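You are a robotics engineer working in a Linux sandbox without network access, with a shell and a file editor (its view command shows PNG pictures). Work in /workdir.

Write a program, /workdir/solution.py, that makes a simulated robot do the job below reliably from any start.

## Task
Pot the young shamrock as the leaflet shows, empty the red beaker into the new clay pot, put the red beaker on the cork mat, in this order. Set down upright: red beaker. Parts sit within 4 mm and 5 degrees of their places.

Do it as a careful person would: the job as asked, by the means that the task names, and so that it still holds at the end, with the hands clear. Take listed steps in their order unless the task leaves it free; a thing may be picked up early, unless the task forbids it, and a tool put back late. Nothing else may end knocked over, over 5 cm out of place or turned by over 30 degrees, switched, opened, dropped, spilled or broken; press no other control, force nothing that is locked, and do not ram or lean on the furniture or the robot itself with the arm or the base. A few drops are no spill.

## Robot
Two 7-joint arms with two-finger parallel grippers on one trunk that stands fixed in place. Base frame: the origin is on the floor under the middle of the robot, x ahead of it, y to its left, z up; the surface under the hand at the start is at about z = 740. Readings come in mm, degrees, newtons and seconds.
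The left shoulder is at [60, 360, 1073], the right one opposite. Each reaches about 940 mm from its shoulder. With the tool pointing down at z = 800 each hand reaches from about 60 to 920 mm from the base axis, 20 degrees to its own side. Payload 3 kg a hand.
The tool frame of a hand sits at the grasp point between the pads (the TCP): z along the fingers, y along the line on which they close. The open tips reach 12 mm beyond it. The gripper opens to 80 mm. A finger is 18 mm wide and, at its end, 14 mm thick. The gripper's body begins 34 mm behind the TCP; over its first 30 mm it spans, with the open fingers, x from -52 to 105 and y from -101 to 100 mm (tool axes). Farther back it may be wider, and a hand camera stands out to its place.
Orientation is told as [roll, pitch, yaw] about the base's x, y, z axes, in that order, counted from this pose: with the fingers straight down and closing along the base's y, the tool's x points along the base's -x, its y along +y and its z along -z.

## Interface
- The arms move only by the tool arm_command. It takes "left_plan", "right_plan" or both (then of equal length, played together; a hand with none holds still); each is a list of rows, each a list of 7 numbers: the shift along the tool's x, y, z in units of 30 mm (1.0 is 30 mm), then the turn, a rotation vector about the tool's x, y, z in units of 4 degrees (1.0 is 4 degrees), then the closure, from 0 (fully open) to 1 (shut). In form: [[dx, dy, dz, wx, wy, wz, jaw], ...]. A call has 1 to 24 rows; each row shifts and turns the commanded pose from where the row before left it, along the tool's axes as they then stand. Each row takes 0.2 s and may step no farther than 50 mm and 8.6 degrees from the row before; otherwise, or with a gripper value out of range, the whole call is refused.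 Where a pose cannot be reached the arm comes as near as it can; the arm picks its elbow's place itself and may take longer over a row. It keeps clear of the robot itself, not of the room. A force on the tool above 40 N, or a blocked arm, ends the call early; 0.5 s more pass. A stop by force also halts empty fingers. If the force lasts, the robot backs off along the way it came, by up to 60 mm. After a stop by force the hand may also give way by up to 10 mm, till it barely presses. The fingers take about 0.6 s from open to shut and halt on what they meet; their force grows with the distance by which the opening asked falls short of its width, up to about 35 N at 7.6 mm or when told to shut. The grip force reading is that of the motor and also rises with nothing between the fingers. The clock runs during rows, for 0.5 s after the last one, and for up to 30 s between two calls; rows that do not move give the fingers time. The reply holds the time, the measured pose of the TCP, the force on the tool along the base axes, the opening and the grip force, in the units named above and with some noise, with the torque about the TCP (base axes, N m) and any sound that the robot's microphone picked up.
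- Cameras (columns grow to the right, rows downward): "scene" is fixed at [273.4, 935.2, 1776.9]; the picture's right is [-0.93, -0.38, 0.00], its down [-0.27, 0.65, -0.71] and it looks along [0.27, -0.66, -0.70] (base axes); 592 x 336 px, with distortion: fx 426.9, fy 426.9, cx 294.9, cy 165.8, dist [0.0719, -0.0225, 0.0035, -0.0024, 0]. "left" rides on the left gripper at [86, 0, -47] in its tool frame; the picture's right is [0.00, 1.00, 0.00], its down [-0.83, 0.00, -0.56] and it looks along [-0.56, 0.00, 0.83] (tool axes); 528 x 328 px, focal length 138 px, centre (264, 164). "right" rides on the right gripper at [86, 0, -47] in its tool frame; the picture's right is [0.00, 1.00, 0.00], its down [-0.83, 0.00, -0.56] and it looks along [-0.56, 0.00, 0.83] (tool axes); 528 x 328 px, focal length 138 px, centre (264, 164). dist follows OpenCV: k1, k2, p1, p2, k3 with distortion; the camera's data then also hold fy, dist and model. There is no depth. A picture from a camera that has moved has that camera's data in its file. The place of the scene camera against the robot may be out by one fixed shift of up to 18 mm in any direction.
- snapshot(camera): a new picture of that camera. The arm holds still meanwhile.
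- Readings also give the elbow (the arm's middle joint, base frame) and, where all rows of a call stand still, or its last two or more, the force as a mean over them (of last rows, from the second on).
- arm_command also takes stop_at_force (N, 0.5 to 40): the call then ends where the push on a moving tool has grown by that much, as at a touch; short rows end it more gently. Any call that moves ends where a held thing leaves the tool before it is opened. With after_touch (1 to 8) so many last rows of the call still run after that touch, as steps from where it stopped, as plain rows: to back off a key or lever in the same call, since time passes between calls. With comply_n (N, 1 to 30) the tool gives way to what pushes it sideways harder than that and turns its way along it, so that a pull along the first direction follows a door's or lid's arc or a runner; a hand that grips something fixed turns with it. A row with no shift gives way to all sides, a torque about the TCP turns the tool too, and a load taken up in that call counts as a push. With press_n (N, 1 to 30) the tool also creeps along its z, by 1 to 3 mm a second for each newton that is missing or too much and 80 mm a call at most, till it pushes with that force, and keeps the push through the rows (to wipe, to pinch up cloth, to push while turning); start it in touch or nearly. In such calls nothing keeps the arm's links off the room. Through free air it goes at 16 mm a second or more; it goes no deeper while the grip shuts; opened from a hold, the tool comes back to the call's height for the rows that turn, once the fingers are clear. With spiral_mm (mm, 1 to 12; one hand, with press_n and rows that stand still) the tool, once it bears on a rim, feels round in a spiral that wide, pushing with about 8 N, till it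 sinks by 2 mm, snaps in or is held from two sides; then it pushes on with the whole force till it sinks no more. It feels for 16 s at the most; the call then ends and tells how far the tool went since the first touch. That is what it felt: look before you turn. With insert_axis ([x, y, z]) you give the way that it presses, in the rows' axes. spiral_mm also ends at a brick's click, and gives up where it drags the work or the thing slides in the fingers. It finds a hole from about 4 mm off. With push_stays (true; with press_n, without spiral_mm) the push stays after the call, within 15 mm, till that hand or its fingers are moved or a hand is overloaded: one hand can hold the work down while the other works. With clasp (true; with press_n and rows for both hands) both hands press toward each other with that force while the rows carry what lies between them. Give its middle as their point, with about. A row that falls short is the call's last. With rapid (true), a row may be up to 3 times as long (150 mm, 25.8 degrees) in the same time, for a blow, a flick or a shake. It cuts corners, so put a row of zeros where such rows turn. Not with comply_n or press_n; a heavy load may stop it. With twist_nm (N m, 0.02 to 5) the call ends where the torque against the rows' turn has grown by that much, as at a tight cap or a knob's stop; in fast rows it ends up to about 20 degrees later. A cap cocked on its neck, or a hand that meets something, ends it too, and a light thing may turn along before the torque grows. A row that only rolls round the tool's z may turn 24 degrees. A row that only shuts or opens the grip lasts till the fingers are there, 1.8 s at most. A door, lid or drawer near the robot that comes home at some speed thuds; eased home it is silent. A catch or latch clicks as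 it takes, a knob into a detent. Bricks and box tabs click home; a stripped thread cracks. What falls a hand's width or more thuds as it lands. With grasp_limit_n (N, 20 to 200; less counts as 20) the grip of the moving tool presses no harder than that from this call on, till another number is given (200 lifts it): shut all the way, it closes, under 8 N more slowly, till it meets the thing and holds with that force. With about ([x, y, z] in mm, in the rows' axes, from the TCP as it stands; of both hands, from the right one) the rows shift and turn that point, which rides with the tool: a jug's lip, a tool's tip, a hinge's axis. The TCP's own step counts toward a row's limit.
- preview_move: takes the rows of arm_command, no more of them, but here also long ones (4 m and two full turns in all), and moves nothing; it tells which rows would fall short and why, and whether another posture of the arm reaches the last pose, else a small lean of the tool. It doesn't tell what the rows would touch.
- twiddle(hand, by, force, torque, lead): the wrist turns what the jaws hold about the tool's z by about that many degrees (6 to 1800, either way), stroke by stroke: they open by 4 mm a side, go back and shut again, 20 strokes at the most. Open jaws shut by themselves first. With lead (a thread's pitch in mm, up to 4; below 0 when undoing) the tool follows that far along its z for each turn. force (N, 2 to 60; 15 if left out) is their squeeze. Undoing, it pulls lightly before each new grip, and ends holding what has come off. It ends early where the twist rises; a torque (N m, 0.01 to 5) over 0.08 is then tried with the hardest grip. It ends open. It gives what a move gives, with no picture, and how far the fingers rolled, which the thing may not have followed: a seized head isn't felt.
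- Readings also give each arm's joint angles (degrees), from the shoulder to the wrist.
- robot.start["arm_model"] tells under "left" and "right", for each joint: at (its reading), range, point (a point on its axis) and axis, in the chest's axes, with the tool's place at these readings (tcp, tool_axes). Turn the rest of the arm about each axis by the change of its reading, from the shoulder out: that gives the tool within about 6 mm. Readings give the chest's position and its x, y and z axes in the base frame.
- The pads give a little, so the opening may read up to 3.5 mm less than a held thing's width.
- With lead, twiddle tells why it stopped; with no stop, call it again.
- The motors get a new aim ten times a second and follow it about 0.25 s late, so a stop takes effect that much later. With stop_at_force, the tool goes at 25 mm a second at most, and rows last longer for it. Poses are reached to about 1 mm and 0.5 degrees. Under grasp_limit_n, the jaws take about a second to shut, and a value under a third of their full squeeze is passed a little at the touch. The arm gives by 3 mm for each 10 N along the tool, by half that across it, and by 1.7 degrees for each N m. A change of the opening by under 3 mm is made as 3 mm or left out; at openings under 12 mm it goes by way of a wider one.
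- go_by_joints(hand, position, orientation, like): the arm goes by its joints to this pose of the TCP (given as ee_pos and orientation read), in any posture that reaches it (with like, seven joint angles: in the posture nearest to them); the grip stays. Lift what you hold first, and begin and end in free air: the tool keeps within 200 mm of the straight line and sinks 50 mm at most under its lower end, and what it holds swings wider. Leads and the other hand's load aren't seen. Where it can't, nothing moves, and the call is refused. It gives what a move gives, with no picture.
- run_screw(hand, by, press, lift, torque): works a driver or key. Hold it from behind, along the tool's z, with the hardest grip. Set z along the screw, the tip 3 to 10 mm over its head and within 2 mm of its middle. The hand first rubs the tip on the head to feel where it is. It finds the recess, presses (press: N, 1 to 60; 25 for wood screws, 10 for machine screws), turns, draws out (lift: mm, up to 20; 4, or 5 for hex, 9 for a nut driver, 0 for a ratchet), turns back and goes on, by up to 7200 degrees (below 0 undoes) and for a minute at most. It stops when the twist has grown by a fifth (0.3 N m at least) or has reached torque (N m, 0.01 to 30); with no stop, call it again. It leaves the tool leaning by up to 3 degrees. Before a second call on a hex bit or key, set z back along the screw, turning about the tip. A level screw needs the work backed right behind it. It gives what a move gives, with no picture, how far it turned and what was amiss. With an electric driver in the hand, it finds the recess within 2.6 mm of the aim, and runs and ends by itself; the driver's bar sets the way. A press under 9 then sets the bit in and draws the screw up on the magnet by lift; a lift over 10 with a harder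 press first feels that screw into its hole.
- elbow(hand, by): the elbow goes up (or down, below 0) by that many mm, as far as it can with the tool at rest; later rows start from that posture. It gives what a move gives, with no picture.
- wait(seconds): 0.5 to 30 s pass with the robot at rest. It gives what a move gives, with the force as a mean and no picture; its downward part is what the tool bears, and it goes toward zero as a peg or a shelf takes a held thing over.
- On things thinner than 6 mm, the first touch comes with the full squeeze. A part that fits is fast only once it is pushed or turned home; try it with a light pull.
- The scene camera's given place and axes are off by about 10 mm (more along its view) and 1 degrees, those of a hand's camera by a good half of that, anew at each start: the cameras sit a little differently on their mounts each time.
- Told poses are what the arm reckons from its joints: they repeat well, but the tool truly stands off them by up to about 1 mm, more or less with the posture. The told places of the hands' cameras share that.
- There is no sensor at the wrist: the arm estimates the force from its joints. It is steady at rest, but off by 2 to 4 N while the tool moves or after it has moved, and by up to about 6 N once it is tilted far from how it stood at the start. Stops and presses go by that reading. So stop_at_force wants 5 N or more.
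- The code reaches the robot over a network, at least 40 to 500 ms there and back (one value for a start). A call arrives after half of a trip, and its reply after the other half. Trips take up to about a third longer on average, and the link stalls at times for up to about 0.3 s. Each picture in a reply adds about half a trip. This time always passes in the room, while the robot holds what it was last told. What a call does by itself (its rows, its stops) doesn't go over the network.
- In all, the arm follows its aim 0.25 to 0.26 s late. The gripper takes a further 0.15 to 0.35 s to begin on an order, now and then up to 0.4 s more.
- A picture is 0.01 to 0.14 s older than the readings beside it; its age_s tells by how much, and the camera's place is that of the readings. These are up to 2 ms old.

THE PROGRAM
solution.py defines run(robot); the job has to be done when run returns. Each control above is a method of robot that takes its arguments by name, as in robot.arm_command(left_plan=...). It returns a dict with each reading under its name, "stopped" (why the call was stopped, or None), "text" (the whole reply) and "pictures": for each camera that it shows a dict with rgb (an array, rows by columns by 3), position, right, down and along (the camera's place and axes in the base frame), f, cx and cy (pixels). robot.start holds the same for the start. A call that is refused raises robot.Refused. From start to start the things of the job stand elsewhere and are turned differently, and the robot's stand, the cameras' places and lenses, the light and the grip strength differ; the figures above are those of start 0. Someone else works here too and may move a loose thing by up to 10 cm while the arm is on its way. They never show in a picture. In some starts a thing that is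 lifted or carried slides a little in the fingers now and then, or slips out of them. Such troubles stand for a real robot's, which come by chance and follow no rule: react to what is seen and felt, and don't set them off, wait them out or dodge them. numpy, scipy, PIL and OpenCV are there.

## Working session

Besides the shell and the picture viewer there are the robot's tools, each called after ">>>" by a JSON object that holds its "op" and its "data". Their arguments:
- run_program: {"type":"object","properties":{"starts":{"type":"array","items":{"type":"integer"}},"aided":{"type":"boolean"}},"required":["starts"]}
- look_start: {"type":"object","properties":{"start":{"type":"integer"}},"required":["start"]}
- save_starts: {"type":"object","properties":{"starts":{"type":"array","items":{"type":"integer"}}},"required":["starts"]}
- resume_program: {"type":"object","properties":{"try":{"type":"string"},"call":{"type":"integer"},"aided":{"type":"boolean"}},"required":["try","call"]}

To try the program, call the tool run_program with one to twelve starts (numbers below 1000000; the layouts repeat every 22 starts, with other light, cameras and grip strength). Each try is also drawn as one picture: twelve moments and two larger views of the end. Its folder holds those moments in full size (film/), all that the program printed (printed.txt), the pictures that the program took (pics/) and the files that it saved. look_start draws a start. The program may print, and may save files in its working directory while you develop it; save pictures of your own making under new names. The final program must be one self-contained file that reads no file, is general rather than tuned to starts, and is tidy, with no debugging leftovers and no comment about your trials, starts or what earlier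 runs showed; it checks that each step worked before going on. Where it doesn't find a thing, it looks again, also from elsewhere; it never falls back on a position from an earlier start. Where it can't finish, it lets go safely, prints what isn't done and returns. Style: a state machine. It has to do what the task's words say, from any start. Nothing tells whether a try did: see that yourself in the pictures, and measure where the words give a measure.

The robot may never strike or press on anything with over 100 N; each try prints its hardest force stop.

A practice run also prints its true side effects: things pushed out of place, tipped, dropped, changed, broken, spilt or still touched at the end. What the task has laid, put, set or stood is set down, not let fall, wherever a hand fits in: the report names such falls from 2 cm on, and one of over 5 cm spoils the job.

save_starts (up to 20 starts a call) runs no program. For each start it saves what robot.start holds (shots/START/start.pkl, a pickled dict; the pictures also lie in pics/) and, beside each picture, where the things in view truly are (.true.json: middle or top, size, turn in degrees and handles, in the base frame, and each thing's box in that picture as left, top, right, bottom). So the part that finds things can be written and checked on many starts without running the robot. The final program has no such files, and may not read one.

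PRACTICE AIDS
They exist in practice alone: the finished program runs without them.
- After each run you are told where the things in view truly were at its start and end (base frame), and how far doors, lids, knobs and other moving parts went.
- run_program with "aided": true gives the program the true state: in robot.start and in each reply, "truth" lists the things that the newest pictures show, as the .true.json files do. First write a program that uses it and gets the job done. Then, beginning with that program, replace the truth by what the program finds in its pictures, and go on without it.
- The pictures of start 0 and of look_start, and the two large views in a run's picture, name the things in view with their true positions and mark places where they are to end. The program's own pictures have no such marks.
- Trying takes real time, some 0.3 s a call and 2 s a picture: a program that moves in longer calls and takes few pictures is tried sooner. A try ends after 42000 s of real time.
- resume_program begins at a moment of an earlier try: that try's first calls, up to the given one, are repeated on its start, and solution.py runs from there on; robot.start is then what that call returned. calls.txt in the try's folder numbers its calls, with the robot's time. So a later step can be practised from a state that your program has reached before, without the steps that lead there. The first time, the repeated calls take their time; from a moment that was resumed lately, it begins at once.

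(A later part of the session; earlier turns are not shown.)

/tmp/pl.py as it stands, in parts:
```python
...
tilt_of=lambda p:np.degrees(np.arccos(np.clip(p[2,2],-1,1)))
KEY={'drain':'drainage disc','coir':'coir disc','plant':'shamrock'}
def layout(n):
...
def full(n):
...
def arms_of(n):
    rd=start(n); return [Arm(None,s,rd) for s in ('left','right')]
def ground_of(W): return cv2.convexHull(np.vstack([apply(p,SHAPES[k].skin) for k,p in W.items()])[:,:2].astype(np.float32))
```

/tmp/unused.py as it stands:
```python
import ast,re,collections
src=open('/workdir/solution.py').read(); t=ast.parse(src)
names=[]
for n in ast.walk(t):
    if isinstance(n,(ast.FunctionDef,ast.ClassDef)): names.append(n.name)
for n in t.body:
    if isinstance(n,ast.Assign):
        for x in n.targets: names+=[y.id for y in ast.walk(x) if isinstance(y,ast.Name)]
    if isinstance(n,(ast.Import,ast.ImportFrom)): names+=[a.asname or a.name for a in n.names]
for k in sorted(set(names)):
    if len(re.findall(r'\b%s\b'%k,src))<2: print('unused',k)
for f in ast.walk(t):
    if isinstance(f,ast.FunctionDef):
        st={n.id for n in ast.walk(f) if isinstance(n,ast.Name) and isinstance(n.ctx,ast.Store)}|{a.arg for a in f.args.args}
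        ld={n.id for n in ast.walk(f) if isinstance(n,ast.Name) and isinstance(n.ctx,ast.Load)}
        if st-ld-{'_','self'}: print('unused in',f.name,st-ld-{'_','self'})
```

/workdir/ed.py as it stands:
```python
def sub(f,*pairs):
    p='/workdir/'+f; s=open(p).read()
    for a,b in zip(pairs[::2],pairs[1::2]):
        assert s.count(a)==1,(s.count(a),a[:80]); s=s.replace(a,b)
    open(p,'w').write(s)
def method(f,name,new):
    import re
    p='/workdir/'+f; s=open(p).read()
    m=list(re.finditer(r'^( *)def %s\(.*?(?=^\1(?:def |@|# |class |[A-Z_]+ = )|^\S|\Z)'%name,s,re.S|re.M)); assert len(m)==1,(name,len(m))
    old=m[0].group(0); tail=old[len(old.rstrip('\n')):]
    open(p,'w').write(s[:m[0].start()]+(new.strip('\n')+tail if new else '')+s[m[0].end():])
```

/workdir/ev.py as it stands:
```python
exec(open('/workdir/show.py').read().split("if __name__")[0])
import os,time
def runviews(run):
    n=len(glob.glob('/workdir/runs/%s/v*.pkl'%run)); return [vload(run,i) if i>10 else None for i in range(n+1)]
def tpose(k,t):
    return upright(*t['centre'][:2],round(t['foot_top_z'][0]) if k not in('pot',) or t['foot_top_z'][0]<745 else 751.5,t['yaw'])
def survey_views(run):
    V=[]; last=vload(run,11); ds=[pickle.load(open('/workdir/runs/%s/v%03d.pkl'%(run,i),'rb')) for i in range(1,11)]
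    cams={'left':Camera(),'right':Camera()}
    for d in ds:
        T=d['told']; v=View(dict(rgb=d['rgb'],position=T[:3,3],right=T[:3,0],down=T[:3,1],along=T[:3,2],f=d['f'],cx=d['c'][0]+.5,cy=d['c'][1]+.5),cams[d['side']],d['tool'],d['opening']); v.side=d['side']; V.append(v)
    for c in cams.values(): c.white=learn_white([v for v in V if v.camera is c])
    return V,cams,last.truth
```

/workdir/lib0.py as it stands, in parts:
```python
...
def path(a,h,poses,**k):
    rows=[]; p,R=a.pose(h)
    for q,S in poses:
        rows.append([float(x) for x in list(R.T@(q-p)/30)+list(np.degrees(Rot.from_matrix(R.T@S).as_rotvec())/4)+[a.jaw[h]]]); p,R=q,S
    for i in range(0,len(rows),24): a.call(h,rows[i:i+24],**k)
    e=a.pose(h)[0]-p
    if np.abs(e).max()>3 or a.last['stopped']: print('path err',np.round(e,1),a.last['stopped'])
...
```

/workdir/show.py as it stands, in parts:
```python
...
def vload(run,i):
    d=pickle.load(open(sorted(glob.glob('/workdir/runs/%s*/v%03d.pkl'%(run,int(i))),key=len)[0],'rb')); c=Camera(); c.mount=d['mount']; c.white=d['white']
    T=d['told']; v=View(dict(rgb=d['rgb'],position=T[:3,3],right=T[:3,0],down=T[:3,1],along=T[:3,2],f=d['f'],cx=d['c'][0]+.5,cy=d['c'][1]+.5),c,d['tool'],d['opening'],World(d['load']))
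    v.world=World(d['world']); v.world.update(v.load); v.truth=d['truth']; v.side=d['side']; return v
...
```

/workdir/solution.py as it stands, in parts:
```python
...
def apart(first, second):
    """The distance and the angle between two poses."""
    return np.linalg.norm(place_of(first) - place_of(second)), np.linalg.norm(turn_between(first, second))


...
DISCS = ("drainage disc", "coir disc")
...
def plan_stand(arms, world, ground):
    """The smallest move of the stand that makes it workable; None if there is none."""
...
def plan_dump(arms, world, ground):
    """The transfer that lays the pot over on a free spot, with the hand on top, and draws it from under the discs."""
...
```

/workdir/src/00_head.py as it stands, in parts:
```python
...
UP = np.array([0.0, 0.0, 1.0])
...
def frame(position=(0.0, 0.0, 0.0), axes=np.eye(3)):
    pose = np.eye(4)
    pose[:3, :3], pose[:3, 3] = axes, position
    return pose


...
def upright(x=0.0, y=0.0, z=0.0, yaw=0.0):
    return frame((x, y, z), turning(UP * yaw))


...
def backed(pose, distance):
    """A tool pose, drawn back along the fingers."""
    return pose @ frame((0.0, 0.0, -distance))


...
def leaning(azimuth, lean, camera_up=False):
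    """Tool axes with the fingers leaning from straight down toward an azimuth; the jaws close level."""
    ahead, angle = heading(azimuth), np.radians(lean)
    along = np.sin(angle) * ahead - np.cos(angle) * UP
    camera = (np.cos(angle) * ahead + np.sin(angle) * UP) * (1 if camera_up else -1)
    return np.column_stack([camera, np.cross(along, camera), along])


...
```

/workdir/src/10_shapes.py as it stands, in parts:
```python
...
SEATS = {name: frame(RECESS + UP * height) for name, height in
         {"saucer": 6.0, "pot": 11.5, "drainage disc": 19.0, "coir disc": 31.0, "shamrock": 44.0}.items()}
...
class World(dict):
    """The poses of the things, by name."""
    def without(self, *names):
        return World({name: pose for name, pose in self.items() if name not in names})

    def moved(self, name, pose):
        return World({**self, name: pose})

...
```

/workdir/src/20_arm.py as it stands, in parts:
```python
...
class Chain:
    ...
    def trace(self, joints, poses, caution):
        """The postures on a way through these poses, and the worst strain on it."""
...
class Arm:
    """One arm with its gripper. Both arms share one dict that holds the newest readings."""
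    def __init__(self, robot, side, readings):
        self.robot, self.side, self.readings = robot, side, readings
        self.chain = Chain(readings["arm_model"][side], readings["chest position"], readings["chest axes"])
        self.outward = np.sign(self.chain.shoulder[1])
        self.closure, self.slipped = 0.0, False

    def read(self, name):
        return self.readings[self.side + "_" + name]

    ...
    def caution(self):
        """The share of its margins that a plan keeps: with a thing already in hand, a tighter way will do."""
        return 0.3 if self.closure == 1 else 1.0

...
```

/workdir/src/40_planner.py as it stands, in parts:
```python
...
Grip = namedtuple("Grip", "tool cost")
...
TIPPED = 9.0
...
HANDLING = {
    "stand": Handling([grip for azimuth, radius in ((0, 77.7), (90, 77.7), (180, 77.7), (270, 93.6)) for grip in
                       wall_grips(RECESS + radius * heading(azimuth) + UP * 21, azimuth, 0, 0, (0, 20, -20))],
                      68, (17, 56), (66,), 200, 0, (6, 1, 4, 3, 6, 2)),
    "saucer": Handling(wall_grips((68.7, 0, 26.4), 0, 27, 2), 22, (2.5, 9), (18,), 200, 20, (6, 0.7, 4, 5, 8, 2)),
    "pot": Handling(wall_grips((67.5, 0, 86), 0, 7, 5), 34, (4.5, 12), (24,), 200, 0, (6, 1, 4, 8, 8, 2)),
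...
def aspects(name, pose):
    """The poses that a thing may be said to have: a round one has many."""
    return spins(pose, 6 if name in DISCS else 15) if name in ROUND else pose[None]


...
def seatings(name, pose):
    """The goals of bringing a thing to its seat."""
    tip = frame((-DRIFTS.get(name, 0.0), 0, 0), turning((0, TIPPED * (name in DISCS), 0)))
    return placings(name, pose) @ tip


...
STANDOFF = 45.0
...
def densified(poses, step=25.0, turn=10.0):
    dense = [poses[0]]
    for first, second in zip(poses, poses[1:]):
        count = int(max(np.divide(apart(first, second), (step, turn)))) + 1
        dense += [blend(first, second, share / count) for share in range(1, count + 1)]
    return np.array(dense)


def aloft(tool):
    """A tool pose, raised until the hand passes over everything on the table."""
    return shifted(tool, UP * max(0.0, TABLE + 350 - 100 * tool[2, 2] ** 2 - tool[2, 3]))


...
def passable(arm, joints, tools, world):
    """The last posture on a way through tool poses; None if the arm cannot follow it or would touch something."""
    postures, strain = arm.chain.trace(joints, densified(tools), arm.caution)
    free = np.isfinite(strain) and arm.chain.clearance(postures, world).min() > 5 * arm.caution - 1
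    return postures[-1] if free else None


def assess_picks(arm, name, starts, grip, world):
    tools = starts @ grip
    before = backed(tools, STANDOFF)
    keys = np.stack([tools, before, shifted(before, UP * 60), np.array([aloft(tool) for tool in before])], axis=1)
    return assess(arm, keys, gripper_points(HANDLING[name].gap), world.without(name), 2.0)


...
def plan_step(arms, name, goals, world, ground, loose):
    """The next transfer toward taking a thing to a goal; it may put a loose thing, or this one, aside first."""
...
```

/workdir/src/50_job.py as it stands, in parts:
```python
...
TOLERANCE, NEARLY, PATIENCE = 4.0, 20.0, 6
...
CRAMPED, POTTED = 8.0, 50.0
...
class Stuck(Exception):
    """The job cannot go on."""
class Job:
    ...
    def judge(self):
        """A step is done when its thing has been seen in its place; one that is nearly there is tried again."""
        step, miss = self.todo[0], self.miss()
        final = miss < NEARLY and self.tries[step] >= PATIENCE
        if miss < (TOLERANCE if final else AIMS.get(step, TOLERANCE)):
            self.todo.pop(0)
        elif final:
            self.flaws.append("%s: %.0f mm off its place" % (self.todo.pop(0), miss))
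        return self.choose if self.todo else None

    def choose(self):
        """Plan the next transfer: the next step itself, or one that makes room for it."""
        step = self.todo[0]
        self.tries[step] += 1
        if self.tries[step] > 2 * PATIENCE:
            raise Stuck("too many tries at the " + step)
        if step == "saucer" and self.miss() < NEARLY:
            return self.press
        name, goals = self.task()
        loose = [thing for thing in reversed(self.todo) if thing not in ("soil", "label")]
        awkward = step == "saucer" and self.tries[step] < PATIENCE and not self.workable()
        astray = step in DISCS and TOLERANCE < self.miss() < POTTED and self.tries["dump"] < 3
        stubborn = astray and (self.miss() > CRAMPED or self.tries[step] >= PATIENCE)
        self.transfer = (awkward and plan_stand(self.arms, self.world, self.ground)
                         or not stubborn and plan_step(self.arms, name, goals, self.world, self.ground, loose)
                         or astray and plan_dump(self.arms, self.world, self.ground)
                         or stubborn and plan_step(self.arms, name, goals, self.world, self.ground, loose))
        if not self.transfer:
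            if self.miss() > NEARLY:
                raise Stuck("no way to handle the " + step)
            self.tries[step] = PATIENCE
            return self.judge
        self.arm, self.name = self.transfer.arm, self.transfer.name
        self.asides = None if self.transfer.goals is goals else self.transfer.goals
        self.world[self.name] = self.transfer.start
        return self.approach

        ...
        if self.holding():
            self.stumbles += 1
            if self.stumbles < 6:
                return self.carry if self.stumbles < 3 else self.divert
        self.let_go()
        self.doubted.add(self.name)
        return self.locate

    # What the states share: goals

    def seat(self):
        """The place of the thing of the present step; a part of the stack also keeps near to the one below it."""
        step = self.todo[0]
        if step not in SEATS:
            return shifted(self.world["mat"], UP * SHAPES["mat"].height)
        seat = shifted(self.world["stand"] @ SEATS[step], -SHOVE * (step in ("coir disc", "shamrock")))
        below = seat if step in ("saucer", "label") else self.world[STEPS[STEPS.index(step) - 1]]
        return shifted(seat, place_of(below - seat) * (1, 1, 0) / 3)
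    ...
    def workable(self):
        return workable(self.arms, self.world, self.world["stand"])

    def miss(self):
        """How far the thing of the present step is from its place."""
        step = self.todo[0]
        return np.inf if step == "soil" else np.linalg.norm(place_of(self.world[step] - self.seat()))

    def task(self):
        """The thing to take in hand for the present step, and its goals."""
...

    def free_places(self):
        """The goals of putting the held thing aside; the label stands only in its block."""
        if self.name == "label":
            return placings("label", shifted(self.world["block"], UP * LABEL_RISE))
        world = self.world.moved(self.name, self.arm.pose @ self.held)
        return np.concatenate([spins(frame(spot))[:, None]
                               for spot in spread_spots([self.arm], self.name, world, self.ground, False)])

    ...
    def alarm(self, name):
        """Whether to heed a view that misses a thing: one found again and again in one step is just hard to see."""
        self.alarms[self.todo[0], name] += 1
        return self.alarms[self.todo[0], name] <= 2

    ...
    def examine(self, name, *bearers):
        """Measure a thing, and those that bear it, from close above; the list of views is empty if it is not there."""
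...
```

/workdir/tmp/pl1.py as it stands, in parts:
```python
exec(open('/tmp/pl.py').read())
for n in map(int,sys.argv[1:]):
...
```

```bash
cd /workdir && cat > /tmp/d338b.py <<'E'
exec(open('/tmp/pl.py').read())
from show import vload
v=vload('134_start338',67); W=World(v.world); arms=arms_of(8); G=ground_of(full(8)); name='coir disc'
H0=HANDLING[name]
def grips(leans): return [Grip(backed(frame(UP * (13 - 4 + max(0, lean - 12) / 7), leaning(0, TIPPED + lean, up)), 10), abs(lean) / 5) for lean in leans for up in (False,True)]
W['shamrock']=upright(681,200,740,-117); a=arms[0]; g=H0.grips[15].tool; st=aspects(name,W[name]); c,q=assess_picks(a,name,st,g,W); i=c.argmin(); tool=st[i]@g; before=backed(tool,STANDOFF)
print(c[i],np.degrees(q[i]).round(),passable(a,q[i],[tool,before,aloft(before)],W.without(name)) is not None, a.chain.trace(q[i],densified([tool,before,aloft(before)]),1)[1])
W['shamrock']=upright(752,147,740,-30); W['beaker']=upright(705,-257,740)
for leans in ((0,7,-7,14,-14,19,25,31),(0,7,-7,14,-14,19,25,31,37,43)):
    HANDLING[name]=H0._replace(grips=grips(leans))
    for p in ((863,-6),(875,-20),(885,30),(890,-60)):
        X=W.moved(name,upright(*p,740)); t0=time.time()
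        T=plan_step(arms,name,seatings(name,W['stand']@SEATS[name]),X,G,['beaker','shamrock',name])
        print(len(leans),p,T and (T.name,T.arm.side,[np.allclose(x.tool,T.grip) for x in HANDLING[T.name].grips].index(True),round(T.cost)),'%.0fs'%(time.time()-t0),flush=True)
E
python3 /tmp/d338b.py
```

```text
6.443958110321811 [  27.   83.   -6.   42.  -26.   19. -136.] False inf
8 (863, -6) ('shamrock', 'left', 2, 5) 2s
8 (875, -20) ('beaker', 'right', 0, 4) 1s
8 (885, 30) ('shamrock', 'left', 2, 5) 1s
8 (890, -60) ('beaker', 'right', 0, 4) 1s
10 (863, -6) ('shamrock', 'left', 2, 5) 3s
10 (875, -20) ('beaker', 'right', 0, 4) 2s
10 (885, 30) ('shamrock', 'left', 2, 5) 2s
10 (890, -60) ('beaker', 'right', 0, 4) 2s
```

```bash
cd /workdir && cat > /tmp/d338c.py <<'E'
exec(open('/tmp/pl.py').read())
from show import vload
v=vload('134_start338',67); W=World(v.world); arms=arms_of(8); G=ground_of(full(8)); name='coir disc'
W['shamrock']=upright(681,200,740,-117)
for caution in (1,.3):
    Arm.caution=property(lambda s,c=caution:c)
    for p in ((863,-6),(875,-20),(885,30),(890,-60),(900,-10),(870,0)):
        X=W.moved(name,upright(*p,740)); t0=time.time()
        T=plan_step(arms,name,seatings(name,W['stand']@SEATS[name]),X,G,['beaker','shamrock',name])
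        print(caution,p,T and (T.name,T.arm.side,[np.allclose(x.tool,T.grip) for x in HANDLING[T.name].grips].index(True),round(T.cost)),'%.0fs'%(time.time()-t0),flush=True)
E
python3 /tmp/d338c.py
```

```text
1 (863, -6) None 26s
1 (875, -20) None 1s
1 (885, 30) None 1s
1 (890, -60) ('shamrock', 'left', 2, 4) 1s
1 (900, -10) None 1s
1 (870, 0) None 25s
0.3 (863, -6) ('coir disc', 'left', 13, 18) 7s
0.3 (875, -20) None 1s
0.3 (885, 30) None 1s
0.3 (890, -60) ('shamrock', 'left', 2, 4) 1s
0.3 (900, -10) None 1s
0.3 (870, 0) ('coir disc', 'left', 15, 36) 7s
```

```bash
cd /workdir && python3 - <<'E'
import sys; sys.path.insert(0,'/workdir')
from ed import *
sub('src/20_arm.py','self.closure, self.slipped = 0.0, False','self.closure, self.slipped, self.daring = 0.0, False, False',
'''        """The share of its margins that a plan keeps: with a thing already in hand, a tighter way will do."""
        return 0.3 if self.closure == 1 else 1.0''','''        """The share of its margins that a plan keeps: with a thing in hand or as a last resort, a tight way will do."""
        return 0.3 if self.closure == 1 or self.daring else 1.0''')
method('src/50_job.py','choose','''    def choose(self):
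        """Plan the next transfer: the next step itself, or one that makes room for it."""
        step = self.todo[0]
        self.tries[step] += 1
        if self.tries[step] > 2 * PATIENCE:
            raise Stuck("too many tries at the " + step)
        if step == "saucer" and self.miss() < NEARLY:
            return self.press
        name, goals = self.task()
        self.transfer = self.plan(name, goals) or self.miss() > TOLERANCE and self.plan(name, goals, daring=True)
        if not self.transfer:
            if self.miss() > NEARLY:
                raise Stuck("no way to handle the " + step)
            self.tries[step] = PATIENCE
            return self.judge
        self.arm, self.name = self.transfer.arm, self.transfer.name
        self.asides = None if self.transfer.goals is goals else self.transfer.goals
        self.world[self.name] = self.transfer.start
        return self.approach
''')
sub('src/50_job.py','''    def free_places(self):''','''    def plan(self, name, goals, daring=False):
        """A transfer toward the goals. An awkward stand is moved first, and a disc that defies nudges is dumped."""
        step, arms, world, ground = self.todo[0], self.arms, self.world, self.ground
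        for arm in arms:
            arm.daring = daring
        awkward = step == "saucer" and self.tries[step] < PATIENCE and not self.workable()
        astray = step in DISCS and TOLERANCE < self.miss() < POTTED and self.tries["dump"] < 3
        stubborn = astray and (self.miss() > CRAMPED or self.tries[step] >= PATIENCE)
        loose = [thing for thing in reversed(self.todo) if thing not in ("soil", "label")]
        return (awkward and plan_stand(arms, world, ground)
                or stubborn and plan_dump(arms, world, ground)
                or plan_step(arms, name, goals, world, ground, loose)
                or astray and not stubborn and plan_dump(arms, world, ground))

    def free_places(self):''',
'''        return self.choose if self.todo else None
''','''        return self.choose if self.todo else self.review
''',
'''    # What the states share: goals
''','''    def review(self):
        """Make sure that the pour has left the shamrock in its place; with soil round it, it cannot be moved again."""
        if not (self.examine("shamrock", "stand")
                and apart(self.world["shamrock"], self.world["stand"] @ SEATS["shamrock"])[0] < TOLERANCE):
            self.flaws.append("shamrock: seems to be off its place after the pour")

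    # What the states share: goals
''',
'''        self.alarms[self.todo[0], name] += 1
        return self.alarms[self.todo[0], name] <= 2''','''        self.alarms[len(self.todo), name] += 1
        return self.alarms[len(self.todo), name] <= 2''')
E
./build.sh && awk 'length>120' solution.py; python3 /tmp/unused.py; cat /tmp/ev.py
```

```text
1824 solution.py
unused in search {'score'}
import sys,numpy as np
# per line: start sx sy yaw | label x y yaw | saucer | pot | plant | beaker | mat [| disc]
for l in sys.stdin:
    v=[float(x) for x in l.replace('|',' ').split()]
    if not v: continue
    s=np.array(v[1:3]); a=np.radians(v[3]); y=np.array([-np.sin(a),np.cos(a)]); seat=s+16*y; P=np.reshape(v[7:],(-1,2))
    d=lambda p,q:'%.1f'%np.linalg.norm(np.subtract(p,q))
    print(int(v[0]),'label',d(v[4:6],s-87.5*y),'%+d'%(v[6]-v[3]),'saucer',d(P[0],seat),'pot',d(P[1],seat),'plant',d(P[2],seat),'(to pot',d(P[2],P[1])+')','beaker',d(P[3],P[4]),*['disc '+d(p,seat) for p in P[5:]])
```

>>> {"op": "run_program", "data": {"starts": [1016,1017,1018,1019,1020,1021,1022,1023,1024,1025,1026,1027]}}

```text
start 1016: the program ran to its end; ended at 585 s after 316 calls; force stops 0; side effects: none; picture: runs/135_start1016/film.png
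truly, at the start (base frame, mm): wooden pot stand middle [677.0, 42.0, 750.0], turned -63.0 degrees; yellow name label middle [623.0, -138.0, 769.0], turned -99.0 degrees; glazed saucer middle [651.0, 270.0, 753.0], turned -168.0 degrees; new clay pot middle [854.0, 396.0, 783.0], turned 87.0 degrees; drainage disc middle [583.0, 439.0, 746.0], turned -116.0 degrees; coir disc middle [717.0, 411.0, 747.0], turned 50.0 degrees; young shamrock middle [745.0, -314.0, 763.0], turned 125.0 degrees; red beaker middle [787.0, -162.0, 810.0], turned 85.0 degrees; cork mat top [589.0, -290.0, 745.0], turned -87.0 degrees; first young leaf tuft middle [722.0, -296.0, 830.0], turned to 0.0 degrees (shut -45.0, open 60.0); fifth young leaf tuft middle [754.0, -288.0, 834.0], turned to 0.0 degrees (shut -45.0, open 60.0); second young leaf tuft middle [723.0, -330.0, 834.0], turned to 0.0 degrees (shut -45.0, open 60.0); fourth young leaf tuft middle [772.0, -314.0, 836.0], turned to 0.0 degrees (shut -45.0, open 60.0); third young leaf tuft middle [754.0, -338.0, 838.0], turned to 0.0 degrees (shut -45.0, open 60.0); little label block middle [623.0, -138.0, 750.0], turned -99.0 degrees; cork mat middle [589.0, -290.0, 743.0], turned -87.0 degrees
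truly, at the end (base frame, mm): wooden pot stand middle [677.0, 42.0, 750.0], turned -63.0 degrees; yellow name label middle [599.0, 2.0, 769.0], turned -63.0 degrees; glazed saucer middle [690.0, 49.0, 759.0], turned 159.0 degrees; new clay pot middle [691.0, 49.0, 795.0], turned 53.0 degrees; young shamrock middle [690.0, 49.0, 807.0], turned 154.0 degrees; red beaker middle [591.0, -289.0, 816.0], turned -20.0 degrees; cork mat top [591.0, -289.0, 745.0], turned -87.0 degrees
truly, parts that move: first young leaf tuft turns from -45 (shut) to 60 (open) degrees: 0 at the start, -5.5 to 0 on the way, -0.6 at the end; fifth young leaf tuft turns from -45 (shut) to 60 (open) degrees: 0 at the start, -28 to 0 on the way, -0.5 at the end; second young leaf tuft turns from -45 (shut) to 60 (open) degrees: 0 at the start, -17.5 to 0 on the way, -0.7 at the end; fourth young leaf tuft turns from -45 (shut) to 60 (open) degrees: 0 at the start, 0 to 0.7 on the way, 0.5 at the end; third young leaf tuft turns from -45 (shut) to 60 (open) degrees: 0 at the start, 0 to 0 on the way, -0 at the end

start 1017: the program ran to its end; ended at 652 s after 338 calls; force stops 0; side effects: none; picture: runs/135_start1017/film.png
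truly, at the start (base frame, mm): wooden pot stand middle [825.0, -74.0, 750.0], turned -103.0 degrees; yellow name label middle [618.0, -177.0, 769.0], turned -101.0 degrees; glazed saucer middle [604.0, 239.0, 753.0], turned -179.0 degrees; new clay pot middle [765.0, 288.0, 783.0], turned 89.0 degrees; drainage disc middle [590.0, 386.0, 746.0], turned -158.0 degrees; coir disc middle [742.0, 449.0, 747.0], turned -146.0 degrees; young shamrock middle [622.0, -1.0, 763.0], turned 142.0 degrees; red beaker middle [863.0, -316.0, 810.0], turned 91.0 degrees; cork mat top [653.0, -369.0, 745.0], turned -50.0 degrees; third young leaf tuft middle [637.0, -22.0, 838.0], turned to 0.0 degrees (shut -45.0, open 60.0); second young leaf tuft middle [605.0, -23.0, 834.0], turned to 0.0 degrees (shut -45.0, open 60.0); fourth young leaf tuft middle [648.0, 6.0, 836.0], turned to 0.0 degrees (shut -45.0, open 60.0); first young leaf tuft middle [595.0, 10.0, 830.0], turned to 0.0 degrees (shut -45.0, open 60.0); little label block middle [618.0, -177.0, 750.0], turned -101.0 degrees; fifth young leaf tuft middle [624.0, 27.0, 834.0], turned to 0.0 degrees (shut -45.0, open 60.0)
truly, at the end (base frame, mm): wooden pot stand middle [801.0, -90.0, 750.0], turned -103.0 degrees; yellow name label middle [716.0, -70.0, 769.0], turned -103.0 degrees; glazed saucer middle [815.0, -92.0, 759.0], turned 106.0 degrees; new clay pot middle [818.0, -94.0, 795.0], turned 104.0 degrees; young shamrock middle [816.0, -93.0, 807.0], turned 129.0 degrees; red beaker middle [655.0, -368.0, 816.0], turned 58.0 degrees; cork mat top [653.0, -369.0, 745.0], turned -50.0 degrees
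truly, parts that move: third young leaf tuft turns from -45 (shut) to 60 (open) degrees: 0 at the start, 0 to 0.1 on the way, 0 at the end; second young leaf tuft turns from -45 (shut) to 60 (open) degrees: 0 at the start, -18.7 to 0 on the way, -0.6 at the end; fourth young leaf tuft turns from -45 (shut) to 60 (open) degrees: 0 at the start, 0 to 0 on the way, -0 at the end; first young leaf tuft turns from -45 (shut) to 60 (open) degrees: 0 at the start, -2.9 to 0 on the way, -0.7 at the end; fifth young leaf tuft turns from -45 (shut) to 60 (open) degrees: 0 at the start, -32.9 to 0 on the way, -0.6 at the end

start 1018: the program ran to its end; ended at 595 s after 294 calls; force stops 0; side effects: none; picture: runs/135_start1018/film.png
truly, at the start (base frame, mm): wooden pot stand middle [777.0, -128.0, 750.0], turned 170.0 degrees; yellow name label middle [591.0, -256.0, 769.0], turned -67.0 degrees; glazed saucer middle [579.0, 125.0, 753.0], turned 49.0 degrees; new clay pot middle [823.0, 127.0, 783.0], turned -66.0 degrees; drainage disc middle [587.0, -81.0, 746.0], turned -30.0 degrees; coir disc middle [802.0, 365.0, 747.0], turned -135.0 degrees; young shamrock middle [851.0, -303.0, 763.0], turned -164.0 degrees; red beaker middle [774.0, -474.0, 810.0], turned 117.0 degrees; cork mat top [608.0, -420.0, 745.0], turned -1.0 degrees; little label block middle [591.0, -256.0, 750.0], turned -67.0 degrees
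truly, at the end (base frame, mm): wooden pot stand middle [776.0, -127.0, 750.0], turned -177.0 degrees; yellow name label middle [772.0, -40.0, 769.0], turned -177.0 degrees; glazed saucer middle [776.0, -144.0, 759.0], turned 37.0 degrees; new clay pot middle [776.0, -143.0, 795.0], turned -77.0 degrees; young shamrock middle [778.0, -144.0, 807.0], turned -133.0 degrees; red beaker middle [607.0, -421.0, 816.0], turned 100.0 degrees; cork mat top [608.0, -420.0, 745.0], turned -1.0 degrees; cork mat middle [608.0, -420.0, 743.0], turned -1.0 degrees
truly, parts that move: fifth young leaf tuft turns from -45 (shut) to 60 (open) degrees: 0 at the start, -34.2 to 0 on the way, -0.5 at the end; fourth young leaf tuft turns from -45 (shut) to 60 (open) degrees: 0 at the start, 0 to 0 on the way, 0 at the end; first young leaf tuft turns from -45 (shut) to 60 (open) degrees: 0 at the start, -1.9 to 0 on the way, -0.6 at the end; third young leaf tuft turns from -45 (shut) to 60 (open) degrees: 0 at the start, 0 to 0 on the way, 0 at the end; second young leaf tuft turns from -45 (shut) to 60 (open) degrees: 0 at the start, -18 to 0 on the way, -0.6 at the end

start 1019: the program ran to its end; ended at 639 s after 312 calls; force stops 0; side effects: none; picture: runs/135_start1019/film.png
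truly, at the start (base frame, mm): wooden pot stand middle [790.0, 17.0, 750.0], turned -84.0 degrees; yellow name label middle [616.0, -98.0, 769.0], turned -112.0 degrees; glazed saucer middle [758.0, 406.0, 753.0], turned 171.0 degrees; new clay pot middle [734.0, 223.0, 783.0], turned -177.0 degrees; drainage disc middle [604.0, 92.0, 746.0], turned 88.0 degrees; coir disc middle [615.0, 495.0, 747.0], turned -107.0 degrees; young shamrock middle [840.0, -154.0, 763.0], turned 45.0 degrees; red beaker middle [663.0, -397.0, 810.0], turned 152.0 degrees; cork mat top [588.0, -211.0, 745.0], turned 91.0 degrees; cork mat middle [588.0, -211.0, 743.0], turned 91.0 degrees; little label block middle [616.0, -98.0, 750.0], turned -112.0 degrees; third young leaf tuft middle [818.0, -166.0, 838.0], turned to 0.0 degrees (shut -45.0, open 60.0); second young leaf tuft middle [820.0, -135.0, 834.0], turned to 0.0 degrees (shut -45.0, open 60.0)
truly, at the end (base frame, mm): wooden pot stand middle [764.0, 32.0, 750.0], turned -84.0 degrees; yellow name label middle [677.0, 23.0, 769.0], turned -84.0 degrees; glazed saucer middle [779.0, 33.0, 759.0], turned 147.0 degrees; new clay pot middle [780.0, 32.0, 795.0], turned 100.0 degrees; young shamrock middle [780.0, 33.0, 807.0], turned 51.0 degrees; red beaker middle [588.0, -214.0, 816.0], turned 177.0 degrees; cork mat top [588.0, -212.0, 745.0], turned 91.0 degrees
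truly, parts that move: third young leaf tuft turns from -45 (shut) to 60 (open) degrees: 0 at the start, 0 to 0 on the way, -0 at the end; second young leaf tuft turns from -45 (shut) to 60 (open) degrees: 0 at the start, -21.7 to 0 on the way, -0.6 at the end; first young leaf tuft turns from -45 (shut) to 60 (open) degrees: 0 at the start, 0 to 0.7 on the way, 0.7 at the end; fifth young leaf tuft turns from -45 (shut) to 60 (open) degrees: 0 at the start, 0 to 0 on the way, 0 at the end; fourth young leaf tuft turns from -45 (shut) to 60 (open) degrees: 0 at the start, -11.2 to 0 on the way, -0.6 at the end

start 1020: the program ran to its end; ended at 704 s after 378 calls; force stops 0; side effects: none; picture: runs/135_start1020/film.png
truly, at the start (base frame, mm): wooden pot stand middle [644.0, -73.0, 750.0], turned -92.0 degrees; yellow name label middle [609.0, -264.0, 769.0], turned -98.0 degrees; glazed saucer middle [855.0, 299.0, 753.0], turned -51.0 degrees; new clay pot middle [633.0, 181.0, 783.0], turned 176.0 degrees; drainage disc middle [805.0, 76.0, 746.0], turned 131.0 degrees; coir disc middle [857.0, -25.0, 747.0], turned -115.0 degrees; young shamrock middle [901.0, -130.0, 763.0], turned -116.0 degrees; red beaker middle [705.0, -257.0, 810.0], turned -72.0 degrees; cork mat top [732.0, -480.0, 745.0], turned -73.0 degrees
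truly, at the end (base frame, mm): wooden pot stand middle [644.0, -73.0, 750.0], turned -92.0 degrees; yellow name label middle [556.0, -70.0, 769.0], turned -92.0 degrees; glazed saucer middle [659.0, -74.0, 759.0], turned -111.0 degrees; new clay pot middle [660.0, -74.0, 795.0], turned 159.0 degrees; young shamrock middle [661.0, -74.0, 807.0], turned -50.0 degrees; red beaker middle [731.0, -481.0, 816.0], turned 118.0 degrees; cork mat top [732.0, -480.0, 745.0], turned -73.0 degrees
truly, parts that move: fourth young leaf tuft turns from -45 (shut) to 60 (open) degrees: 0 at the start, -19.9 to 0 on the way, -0.7 at the end; fifth young leaf tuft turns from -45 (shut) to 60 (open) degrees: 0 at the start, -31.2 to 27.7 on the way, -0.5 at the end; third young leaf tuft turns from -45 (shut) to 60 (open) degrees: 0 at the start, -0.1 to 4.5 on the way, 0.1 at the end; first young leaf tuft turns from -45 (shut) to 60 (open) degrees: 0 at the start, -24.6 to 0 on the way, -0.5 at the end; second young leaf tuft turns from -45 (shut) to 60 (open) degrees: 0 at the start, -20.3 to 0.3 on the way, -0.5 at the end

start 1021: the program ran to its end; ended at 650 s after 261 calls; force stops 0; side effects: none; picture: runs/135_start1021/film.png
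truly, at the start (base frame, mm): wooden pot stand middle [608.0, 9.0, 750.0], turned -2.0 degrees; yellow name label middle [612.0, -154.0, 769.0], turned -101.0 degrees; glazed saucer middle [620.0, 215.0, 753.0], turned -87.0 degrees; new clay pot middle [828.0, 218.0, 783.0], turned -86.0 degrees; drainage disc middle [716.0, 345.0, 746.0], turned -166.0 degrees; coir disc middle [884.0, 352.0, 747.0], turned 17.0 degrees; young shamrock middle [746.0, 82.0, 763.0], turned -90.0 degrees; red beaker middle [750.0, -309.0, 810.0], turned -45.0 degrees; cork mat top [611.0, -377.0, 745.0], turned -118.0 degrees; fourth young leaf tuft middle [725.0, 98.0, 836.0], turned to 0.0 degrees (shut -45.0, open 60.0); third young leaf tuft middle [753.0, 107.0, 838.0], turned to 0.0 degrees (shut -45.0, open 60.0); fifth young leaf tuft middle [723.0, 67.0, 834.0], turned to 0.0 degrees (shut -45.0, open 60.0); second young leaf tuft middle [774.0, 82.0, 834.0], turned to 0.0 degrees (shut -45.0, open 60.0); first young leaf tuft middle [754.0, 54.0, 830.0], turned to 0.0 degrees (shut -45.0, open 60.0); little label block middle [612.0, -154.0, 750.0], turned -101.0 degrees
truly, at the end (base frame, mm): wooden pot stand middle [608.0, 9.0, 750.0], turned -2.0 degrees; yellow name label middle [605.0, -78.0, 769.0], turned -2.0 degrees; glazed saucer middle [608.0, 23.0, 759.0], turned -91.0 degrees; new clay pot middle [609.0, 24.0, 795.0], turned -134.0 degrees; coir disc middle [605.0, 25.0, 777.0], turned -16.0 degrees; young shamrock middle [606.0, 26.0, 807.0], turned -43.0 degrees; red beaker middle [610.0, -377.0, 816.0], turned 167.0 degrees; cork mat top [611.0, -377.0, 745.0], turned -118.0 degrees; cork mat middle [611.0, -377.0, 743.0], turned -118.0 degrees
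truly, parts that move: fourth young leaf tuft turns from -45 (shut) to 60 (open) degrees: 0 at the start, 0 to 0 on the way, -0 at the end; third young leaf tuft turns from -45 (shut) to 60 (open) degrees: 0 at the start, 0 to 0 on the way, 0 at the end; fifth young leaf tuft turns from -45 (shut) to 60 (open) degrees: 0 at the start, -27.9 to 0 on the way, -0.6 at the end; second young leaf tuft turns from -45 (shut) to 60 (open) degrees: 0 at the start, -17.9 to 0 on the way, -0.6 at the end; first young leaf tuft turns from -45 (shut) to 60 (open) degrees: 0 at the start, -3.7 to 0 on the way, -0.5 at the end

start 1022: the program ran to its end; ended at 916 s after 496 calls; force stops 0; side effects: none; picture: runs/135_start1022/film.png
truly, at the start (base frame, mm): wooden pot stand middle [811.0, -81.0, 750.0], turned -161.0 degrees; yellow name label middle [648.0, -86.0, 769.0], turned -95.0 degrees; glazed saucer middle [614.0, 257.0, 753.0], turned -95.0 degrees; new clay pot middle [815.0, 276.0, 783.0], turned 168.0 degrees; drainage disc middle [599.0, 392.0, 746.0], turned 75.0 degrees; coir disc middle [842.0, 442.0, 747.0], turned 24.0 degrees; young shamrock middle [781.0, -320.0, 763.0], turned 138.0 degrees; red beaker middle [557.0, -79.0, 810.0], turned -76.0 degrees; cork mat top [616.0, -222.0, 745.0], turned -95.0 degrees; cork mat middle [616.0, -222.0, 743.0], turned -95.0 degrees; first young leaf tuft middle [755.0, -307.0, 830.0], turned to 0.0 degrees (shut -45.0, open 60.0); little label block middle [648.0, -86.0, 750.0], turned -95.0 degrees; fifth young leaf tuft middle [785.0, -293.0, 834.0], turned to 0.0 degrees (shut -45.0, open 60.0); second young leaf tuft middle [763.0, -341.0, 834.0], turned to 0.0 degrees (shut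 -45.0, open 60.0); third young leaf tuft middle [795.0, -342.0, 838.0], turned to 0.0 degrees (shut -45.0, open 60.0)
truly, at the end (base frame, mm): wooden pot stand middle [811.0, -81.0, 750.0], turned -161.0 degrees; yellow name label middle [784.0, 2.0, 769.0], turned -162.0 degrees; glazed saucer middle [818.0, -96.0, 759.0], turned -138.0 degrees; new clay pot middle [817.0, -95.0, 795.0], turned 143.0 degrees; young shamrock middle [817.0, -97.0, 807.0], turned 180.0 degrees; red beaker middle [615.0, -222.0, 816.0], turned -84.0 degrees; cork mat top [616.0, -222.0, 745.0], turned -95.0 degrees
truly, parts that move: first young leaf tuft turns from -45 (shut) to 60 (open) degrees: 0 at the start, -5.1 to 3.9 on the way, -0.5 at the end; fifth young leaf tuft turns from -45 (shut) to 60 (open) degrees: 0 at the start, -39.5 to 4.5 on the way, -0.5 at the end; second young leaf tuft turns from -45 (shut) to 60 (open) degrees: 0 at the start, -21 to 0 on the way, -0.7 at the end; third young leaf tuft turns from -45 (shut) to 60 (open) degrees: 0 at the start, -0.1 to 0.7 on the way, 0.2 at the end; fourth young leaf tuft turns from -45 (shut) to 60 (open) degrees: 0 at the start, -0.1 to 3.4 on the way, 0.1 at the end

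start 1023: the program ran to its end; ended at 729 s after 380 calls; force stops 0; side effects: none; picture: runs/135_start1023/film.png
truly, at the start (base frame, mm): wooden pot stand middle [816.0, -64.0, 750.0], turned -80.0 degrees; yellow name label middle [618.0, -166.0, 769.0], turned -115.0 degrees; glazed saucer middle [624.0, 147.0, 753.0], turned -173.0 degrees; new clay pot middle [834.0, 158.0, 783.0], turned -66.0 degrees; drainage disc middle [648.0, 360.0, 746.0], turned -155.0 degrees; coir disc middle [553.0, 382.0, 747.0], turned 111.0 degrees; young shamrock middle [774.0, -291.0, 763.0], turned 130.0 degrees; red beaker middle [779.0, -395.0, 810.0], turned 159.0 degrees; cork mat top [638.0, -369.0, 745.0], turned -94.0 degrees; second young leaf tuft middle [753.0, -309.0, 834.0], turned to 0.0 degrees (shut -45.0, open 60.0); first young leaf tuft middle [750.0, -274.0, 830.0], turned to 0.0 degrees (shut -45.0, open 60.0); third young leaf tuft middle [784.0, -315.0, 838.0], turned to 0.0 degrees (shut -45.0, open 60.0); fifth young leaf tuft middle [782.0, -265.0, 834.0], turned to 0.0 degrees (shut -45.0, open 60.0); fourth young leaf tuft middle [801.0, -290.0, 836.0], turned to 0.0 degrees (shut -45.0, open 60.0); little label block middle [618.0, -166.0, 750.0], turned -115.0 degrees; cork mat middle [638.0, -369.0, 743.0], turned -94.0 degrees
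truly, at the end (base frame, mm): wooden pot stand middle [789.0, -79.0, 750.0], turned -80.0 degrees; yellow name label middle [703.0, -94.0, 769.0], turned -81.0 degrees; glazed saucer middle [805.0, -75.0, 759.0], turned 165.0 degrees; new clay pot middle [806.0, -75.0, 795.0], turned -69.0 degrees; young shamrock middle [804.0, -75.0, 807.0], turned 156.0 degrees; red beaker middle [640.0, -370.0, 816.0], turned 140.0 degrees; cork mat top [638.0, -369.0, 745.0], turned -94.0 degrees; cork mat middle [638.0, -369.0, 743.0], turned -94.0 degrees
truly, parts that move: second young leaf tuft turns from -45 (shut) to 60 (open) degrees: 0 at the start, -18.4 to 0 on the way, -0.6 at the end; first young leaf tuft turns from -45 (shut) to 60 (open) degrees: 0 at the start, -4.6 to 0 on the way, -0.6 at the end; third young leaf tuft turns from -45 (shut) to 60 (open) degrees: 0 at the start, 0 to 0 on the way, 0 at the end; fifth young leaf tuft turns from -45 (shut) to 60 (open) degrees: 0 at the start, -30.3 to 0 on the way, -0.5 at the end; fourth young leaf tuft turns from -45 (shut) to 60 (open) degrees: 0 at the start, 0 to 0 on the way, 0 at the end

start 1024: the program ran to its end; ended at 540 s after 268 calls; force stops 0; side effects: none; picture: runs/135_start1024/film.png
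truly, at the start (base frame, mm): wooden pot stand middle [731.0, 28.0, 750.0], turned 70.0 degrees; yellow name label middle [681.0, -157.0, 769.0], turned -85.0 degrees; glazed saucer middle [685.0, 309.0, 753.0], turned -176.0 degrees; new clay pot middle [851.0, 290.0, 783.0], turned 89.0 degrees; drainage disc middle [594.0, 445.0, 746.0], turned -104.0 degrees; coir disc middle [731.0, 514.0, 747.0], turned -168.0 degrees; young shamrock middle [795.0, -197.0, 763.0], turned -58.0 degrees; red beaker middle [770.0, -322.0, 810.0], turned 75.0 degrees; cork mat top [619.0, -321.0, 745.0], turned 61.0 degrees; fourth young leaf tuft middle [768.0, -194.0, 836.0], turned to 0.0 degrees (shut -45.0, open 60.0); third young leaf tuft middle [788.0, -172.0, 838.0], turned to 0.0 degrees (shut -45.0, open 60.0); fifth young leaf tuft middle [784.0, -222.0, 834.0], turned to 0.0 degrees (shut -45.0, open 60.0); second young leaf tuft middle [818.0, -182.0, 834.0], turned to 0.0 degrees (shut -45.0, open 60.0); first young leaf tuft middle [817.0, -216.0, 830.0], turned to 0.0 degrees (shut -45.0, open 60.0); little label block middle [681.0, -157.0, 750.0], turned -85.0 degrees; cork mat middle [619.0, -321.0, 743.0], turned 61.0 degrees
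truly, at the end (base frame, mm): wooden pot stand middle [687.0, 28.0, 750.0], turned 57.0 degrees; yellow name label middle [761.0, -19.0, 769.0], turned 57.0 degrees; glazed saucer middle [675.0, 36.0, 759.0], turned 151.0 degrees; new clay pot middle [673.0, 37.0, 795.0], turned 38.0 degrees; coir disc middle [672.0, 37.0, 777.0], turned 116.0 degrees; young shamrock middle [673.0, 37.0, 807.0], turned -3.0 degrees; red beaker middle [564.0, -36.0, 810.0], turned 87.0 degrees; cork mat top [619.0, -321.0, 745.0], turned 61.0 degrees
truly, parts that move: fourth young leaf tuft turns from -45 (shut) to 60 (open) degrees: 0 at the start, -12.5 to 0 on the way, -0.7 at the end; third young leaf tuft turns from -45 (shut) to 60 (open) degrees: 0 at the start, -0.1 to 0.8 on the way, 0.6 at the end; fifth young leaf tuft turns from -45 (shut) to 60 (open) degrees: 0 at the start, 0 to 0 on the way, 0 at the end; second young leaf tuft turns from -45 (shut) to 60 (open) degrees: 0 at the start, -21.7 to 0 on the way, -0.7 at the end; first young leaf tuft turns from -45 (shut) to 60 (open) degrees: 0 at the start, 0 to 0 on the way, -0 at the end
Stopped: nowhere to put the beaker
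soil: not done
beaker: not done

start 1025: the program ran to its end; ended at 743 s after 378 calls; force stops 0; side effects: none; picture: runs/135_start1025/film.png
truly, at the start (base frame, mm): wooden pot stand middle [805.0, -172.0, 750.0], turned -81.0 degrees; yellow name label middle [606.0, -288.0, 769.0], turned -100.0 degrees; glazed saucer middle [623.0, 104.0, 753.0], turned -31.0 degrees; new clay pot middle [827.0, 35.0, 783.0], turned -6.0 degrees; drainage disc middle [653.0, 277.0, 746.0], turned 17.0 degrees; coir disc middle [869.0, 287.0, 747.0], turned 35.0 degrees; young shamrock middle [762.0, -368.0, 763.0], turned -156.0 degrees; red beaker middle [850.0, -506.0, 810.0], turned 160.0 degrees; cork mat top [710.0, -528.0, 745.0], turned -115.0 degrees; fifth young leaf tuft middle [739.0, -354.0, 834.0], turned to 0.0 degrees (shut -45.0, open 60.0); first young leaf tuft middle [739.0, -387.0, 830.0], turned to 0.0 degrees (shut -45.0, open 60.0)
truly, at the end (base frame, mm): wooden pot stand middle [805.0, -172.0, 750.0], turned -81.0 degrees; yellow name label middle [719.0, -185.0, 769.0], turned -81.0 degrees; glazed saucer middle [823.0, -170.0, 759.0], turned -51.0 degrees; new clay pot middle [822.0, -169.0, 795.0], turned -27.0 degrees; coir disc middle [822.0, -168.0, 777.0], turned -135.0 degrees; young shamrock middle [821.0, -168.0, 807.0], turned -151.0 degrees; red beaker middle [710.0, -528.0, 816.0], turned 118.0 degrees; cork mat top [710.0, -528.0, 745.0], turned -115.0 degrees
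truly, parts that move: fifth young leaf tuft turns from -45 (shut) to 60 (open) degrees: 0 at the start, -30.2 to 0 on the way, -0.5 at the end; first young leaf tuft turns from -45 (shut) to 60 (open) degrees: 0 at the start, -1.3 to 0 on the way, -0.6 at the end; fourth young leaf tuft turns from -45 (shut) to 60 (open) degrees: 0 at the start, 0 to 0 on the way, -0 at the end; third young leaf tuft turns from -45 (shut) to 60 (open) degrees: 0 at the start, 0 to 0 on the way, 0 at the end; second young leaf tuft turns from -45 (shut) to 60 (open) degrees: 0 at the start, -17.8 to 0 on the way, -0.6 at the end

start 1026: the program ran to its end; ended at 898 s after 410 calls; force stops 0; side effects: none; picture: runs/135_start1026/film.png
truly, at the start (base frame, mm): wooden pot stand middle [766.0, -48.0, 750.0], turned -84.0 degrees; yellow name label middle [688.0, -228.0, 769.0], turned -119.0 degrees; glazed saucer middle [612.0, 168.0, 753.0], turned -167.0 degrees; new clay pot middle [809.0, 149.0, 783.0], turned -88.0 degrees; drainage disc middle [611.0, 332.0, 746.0], turned 127.0 degrees; coir disc middle [836.0, 313.0, 747.0], turned 22.0 degrees; young shamrock middle [822.0, -199.0, 763.0], turned 78.0 degrees; red beaker middle [800.0, -322.0, 810.0], turned 32.0 degrees; cork mat top [642.0, -393.0, 745.0], turned -178.0 degrees; third young leaf tuft middle [809.0, -222.0, 838.0], turned to 0.0 degrees (shut -45.0, open 60.0); second young leaf tuft middle [795.0, -194.0, 834.0], turned to 0.0 degrees (shut -45.0, open 60.0); fourth young leaf tuft middle [839.0, -219.0, 836.0], turned to 0.0 degrees (shut -45.0, open 60.0); first young leaf tuft middle [820.0, -170.0, 830.0], turned to 0.0 degrees (shut -45.0, open 60.0); fifth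 young leaf tuft middle [847.0, -189.0, 834.0], turned to 0.0 degrees (shut -45.0, open 60.0); little label block middle [688.0, -228.0, 750.0], turned -119.0 degrees
truly, at the end (base frame, mm): wooden pot stand middle [767.0, -49.0, 750.0], turned -84.0 degrees; yellow name label middle [679.0, -58.0, 769.0], turned -84.0 degrees; glazed saucer middle [782.0, -49.0, 759.0], turned 173.0 degrees; new clay pot middle [782.0, -48.0, 795.0], turned -96.0 degrees; young shamrock middle [783.0, -47.0, 807.0], turned 111.0 degrees; red beaker middle [643.0, -392.0, 816.0], turned 5.0 degrees; cork mat top [642.0, -393.0, 745.0], turned -178.0 degrees; cork mat middle [642.0, -393.0, 743.0], turned -178.0 degrees
truly, parts that move: third young leaf tuft turns from -45 (shut) to 60 (open) degrees: 0 at the start, -0.4 to 0.9 on the way, -0.1 at the end; second young leaf tuft turns from -45 (shut) to 60 (open) degrees: 0 at the start, -21.4 to 0 on the way, -0.6 at the end; fourth young leaf tuft turns from -45 (shut) to 60 (open) degrees: 0 at the start, -13.3 to 0 on the way, -0.6 at the end; first young leaf tuft turns from -45 (shut) to 60 (open) degrees: 0 at the start, -0.3 to 0.1 on the way, 0.1 at the end; fifth young leaf tuft turns from -45 (shut) to 60 (open) degrees: 0 at the start, -0.6 to 0.2 on the way, 0.1 at the end

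start 1027: the program ran to its end; ended at 795 s after 365 calls; force stops 0; side effects: none; picture: runs/135_start1027/film.png
truly, at the start (base frame, mm): wooden pot stand middle [812.0, -82.0, 750.0], turned -110.0 degrees; yellow name label middle [609.0, -144.0, 769.0], turned -70.0 degrees; glazed saucer middle [604.0, 166.0, 753.0], turned 111.0 degrees; new clay pot middle [829.0, 148.0, 783.0], turned -73.0 degrees; drainage disc middle [755.0, 321.0, 746.0], turned 152.0 degrees; coir disc middle [630.0, 384.0, 747.0], turned 109.0 degrees; young shamrock middle [803.0, -316.0, 763.0], turned 89.0 degrees; red beaker middle [762.0, -401.0, 810.0], turned 75.0 degrees; cork mat top [651.0, -374.0, 745.0], turned -86.0 degrees; second young leaf tuft middle [775.0, -316.0, 834.0], turned to 0.0 degrees (shut -45.0, open 60.0); third young leaf tuft middle [795.0, -341.0, 838.0], turned to 0.0 degrees (shut -45.0, open 60.0); first young leaf tuft middle [795.0, -288.0, 830.0], turned to 0.0 degrees (shut -45.0, open 60.0); fifth young leaf tuft middle [826.0, -301.0, 834.0], turned to 0.0 degrees (shut -45.0, open 60.0); fourth young leaf tuft middle [824.0, -333.0, 836.0], turned to 0.0 degrees (shut -45.0, open 60.0); little label block middle [609.0, -144.0, 750.0], turned -70.0 degrees; cork mat middle [651.0, -374.0, 743.0], turned -86.0 degrees
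truly, at the end (base frame, mm): wooden pot stand middle [786.0, -96.0, 750.0], turned -109.0 degrees; yellow name label middle [703.0, -67.0, 769.0], turned -109.0 degrees; glazed saucer middle [800.0, -101.0, 759.0], turned 93.0 degrees; new clay pot middle [800.0, -101.0, 795.0], turned -77.0 degrees; coir disc middle [800.0, -102.0, 777.0], turned 27.0 degrees; young shamrock middle [802.0, -102.0, 807.0], turned 139.0 degrees; red beaker middle [651.0, -375.0, 816.0], turned 63.0 degrees; cork mat top [651.0, -374.0, 745.0], turned -86.0 degrees; cork mat middle [651.0, -374.0, 743.0], turned -86.0 degrees
truly, parts that move: second young leaf tuft turns from -45 (shut) to 60 (open) degrees: 0 at the start, -19.2 to 0 on the way, -0.6 at the end; third young leaf tuft turns from -45 (shut) to 60 (open) degrees: 0 at the start, 0 to 0.1 on the way, 0 at the end; first young leaf tuft turns from -45 (shut) to 60 (open) degrees: 0 at the start, -2.7 to 0 on the way, -0.7 at the end; fifth young leaf tuft turns from -45 (shut) to 60 (open) degrees: 0 at the start, -32.7 to 0 on the way, -0.5 at the end; fourth young leaf tuft turns from -45 (shut) to 60 (open) degrees: 0 at the start, 0 to 0 on the way, -0 at the end
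```

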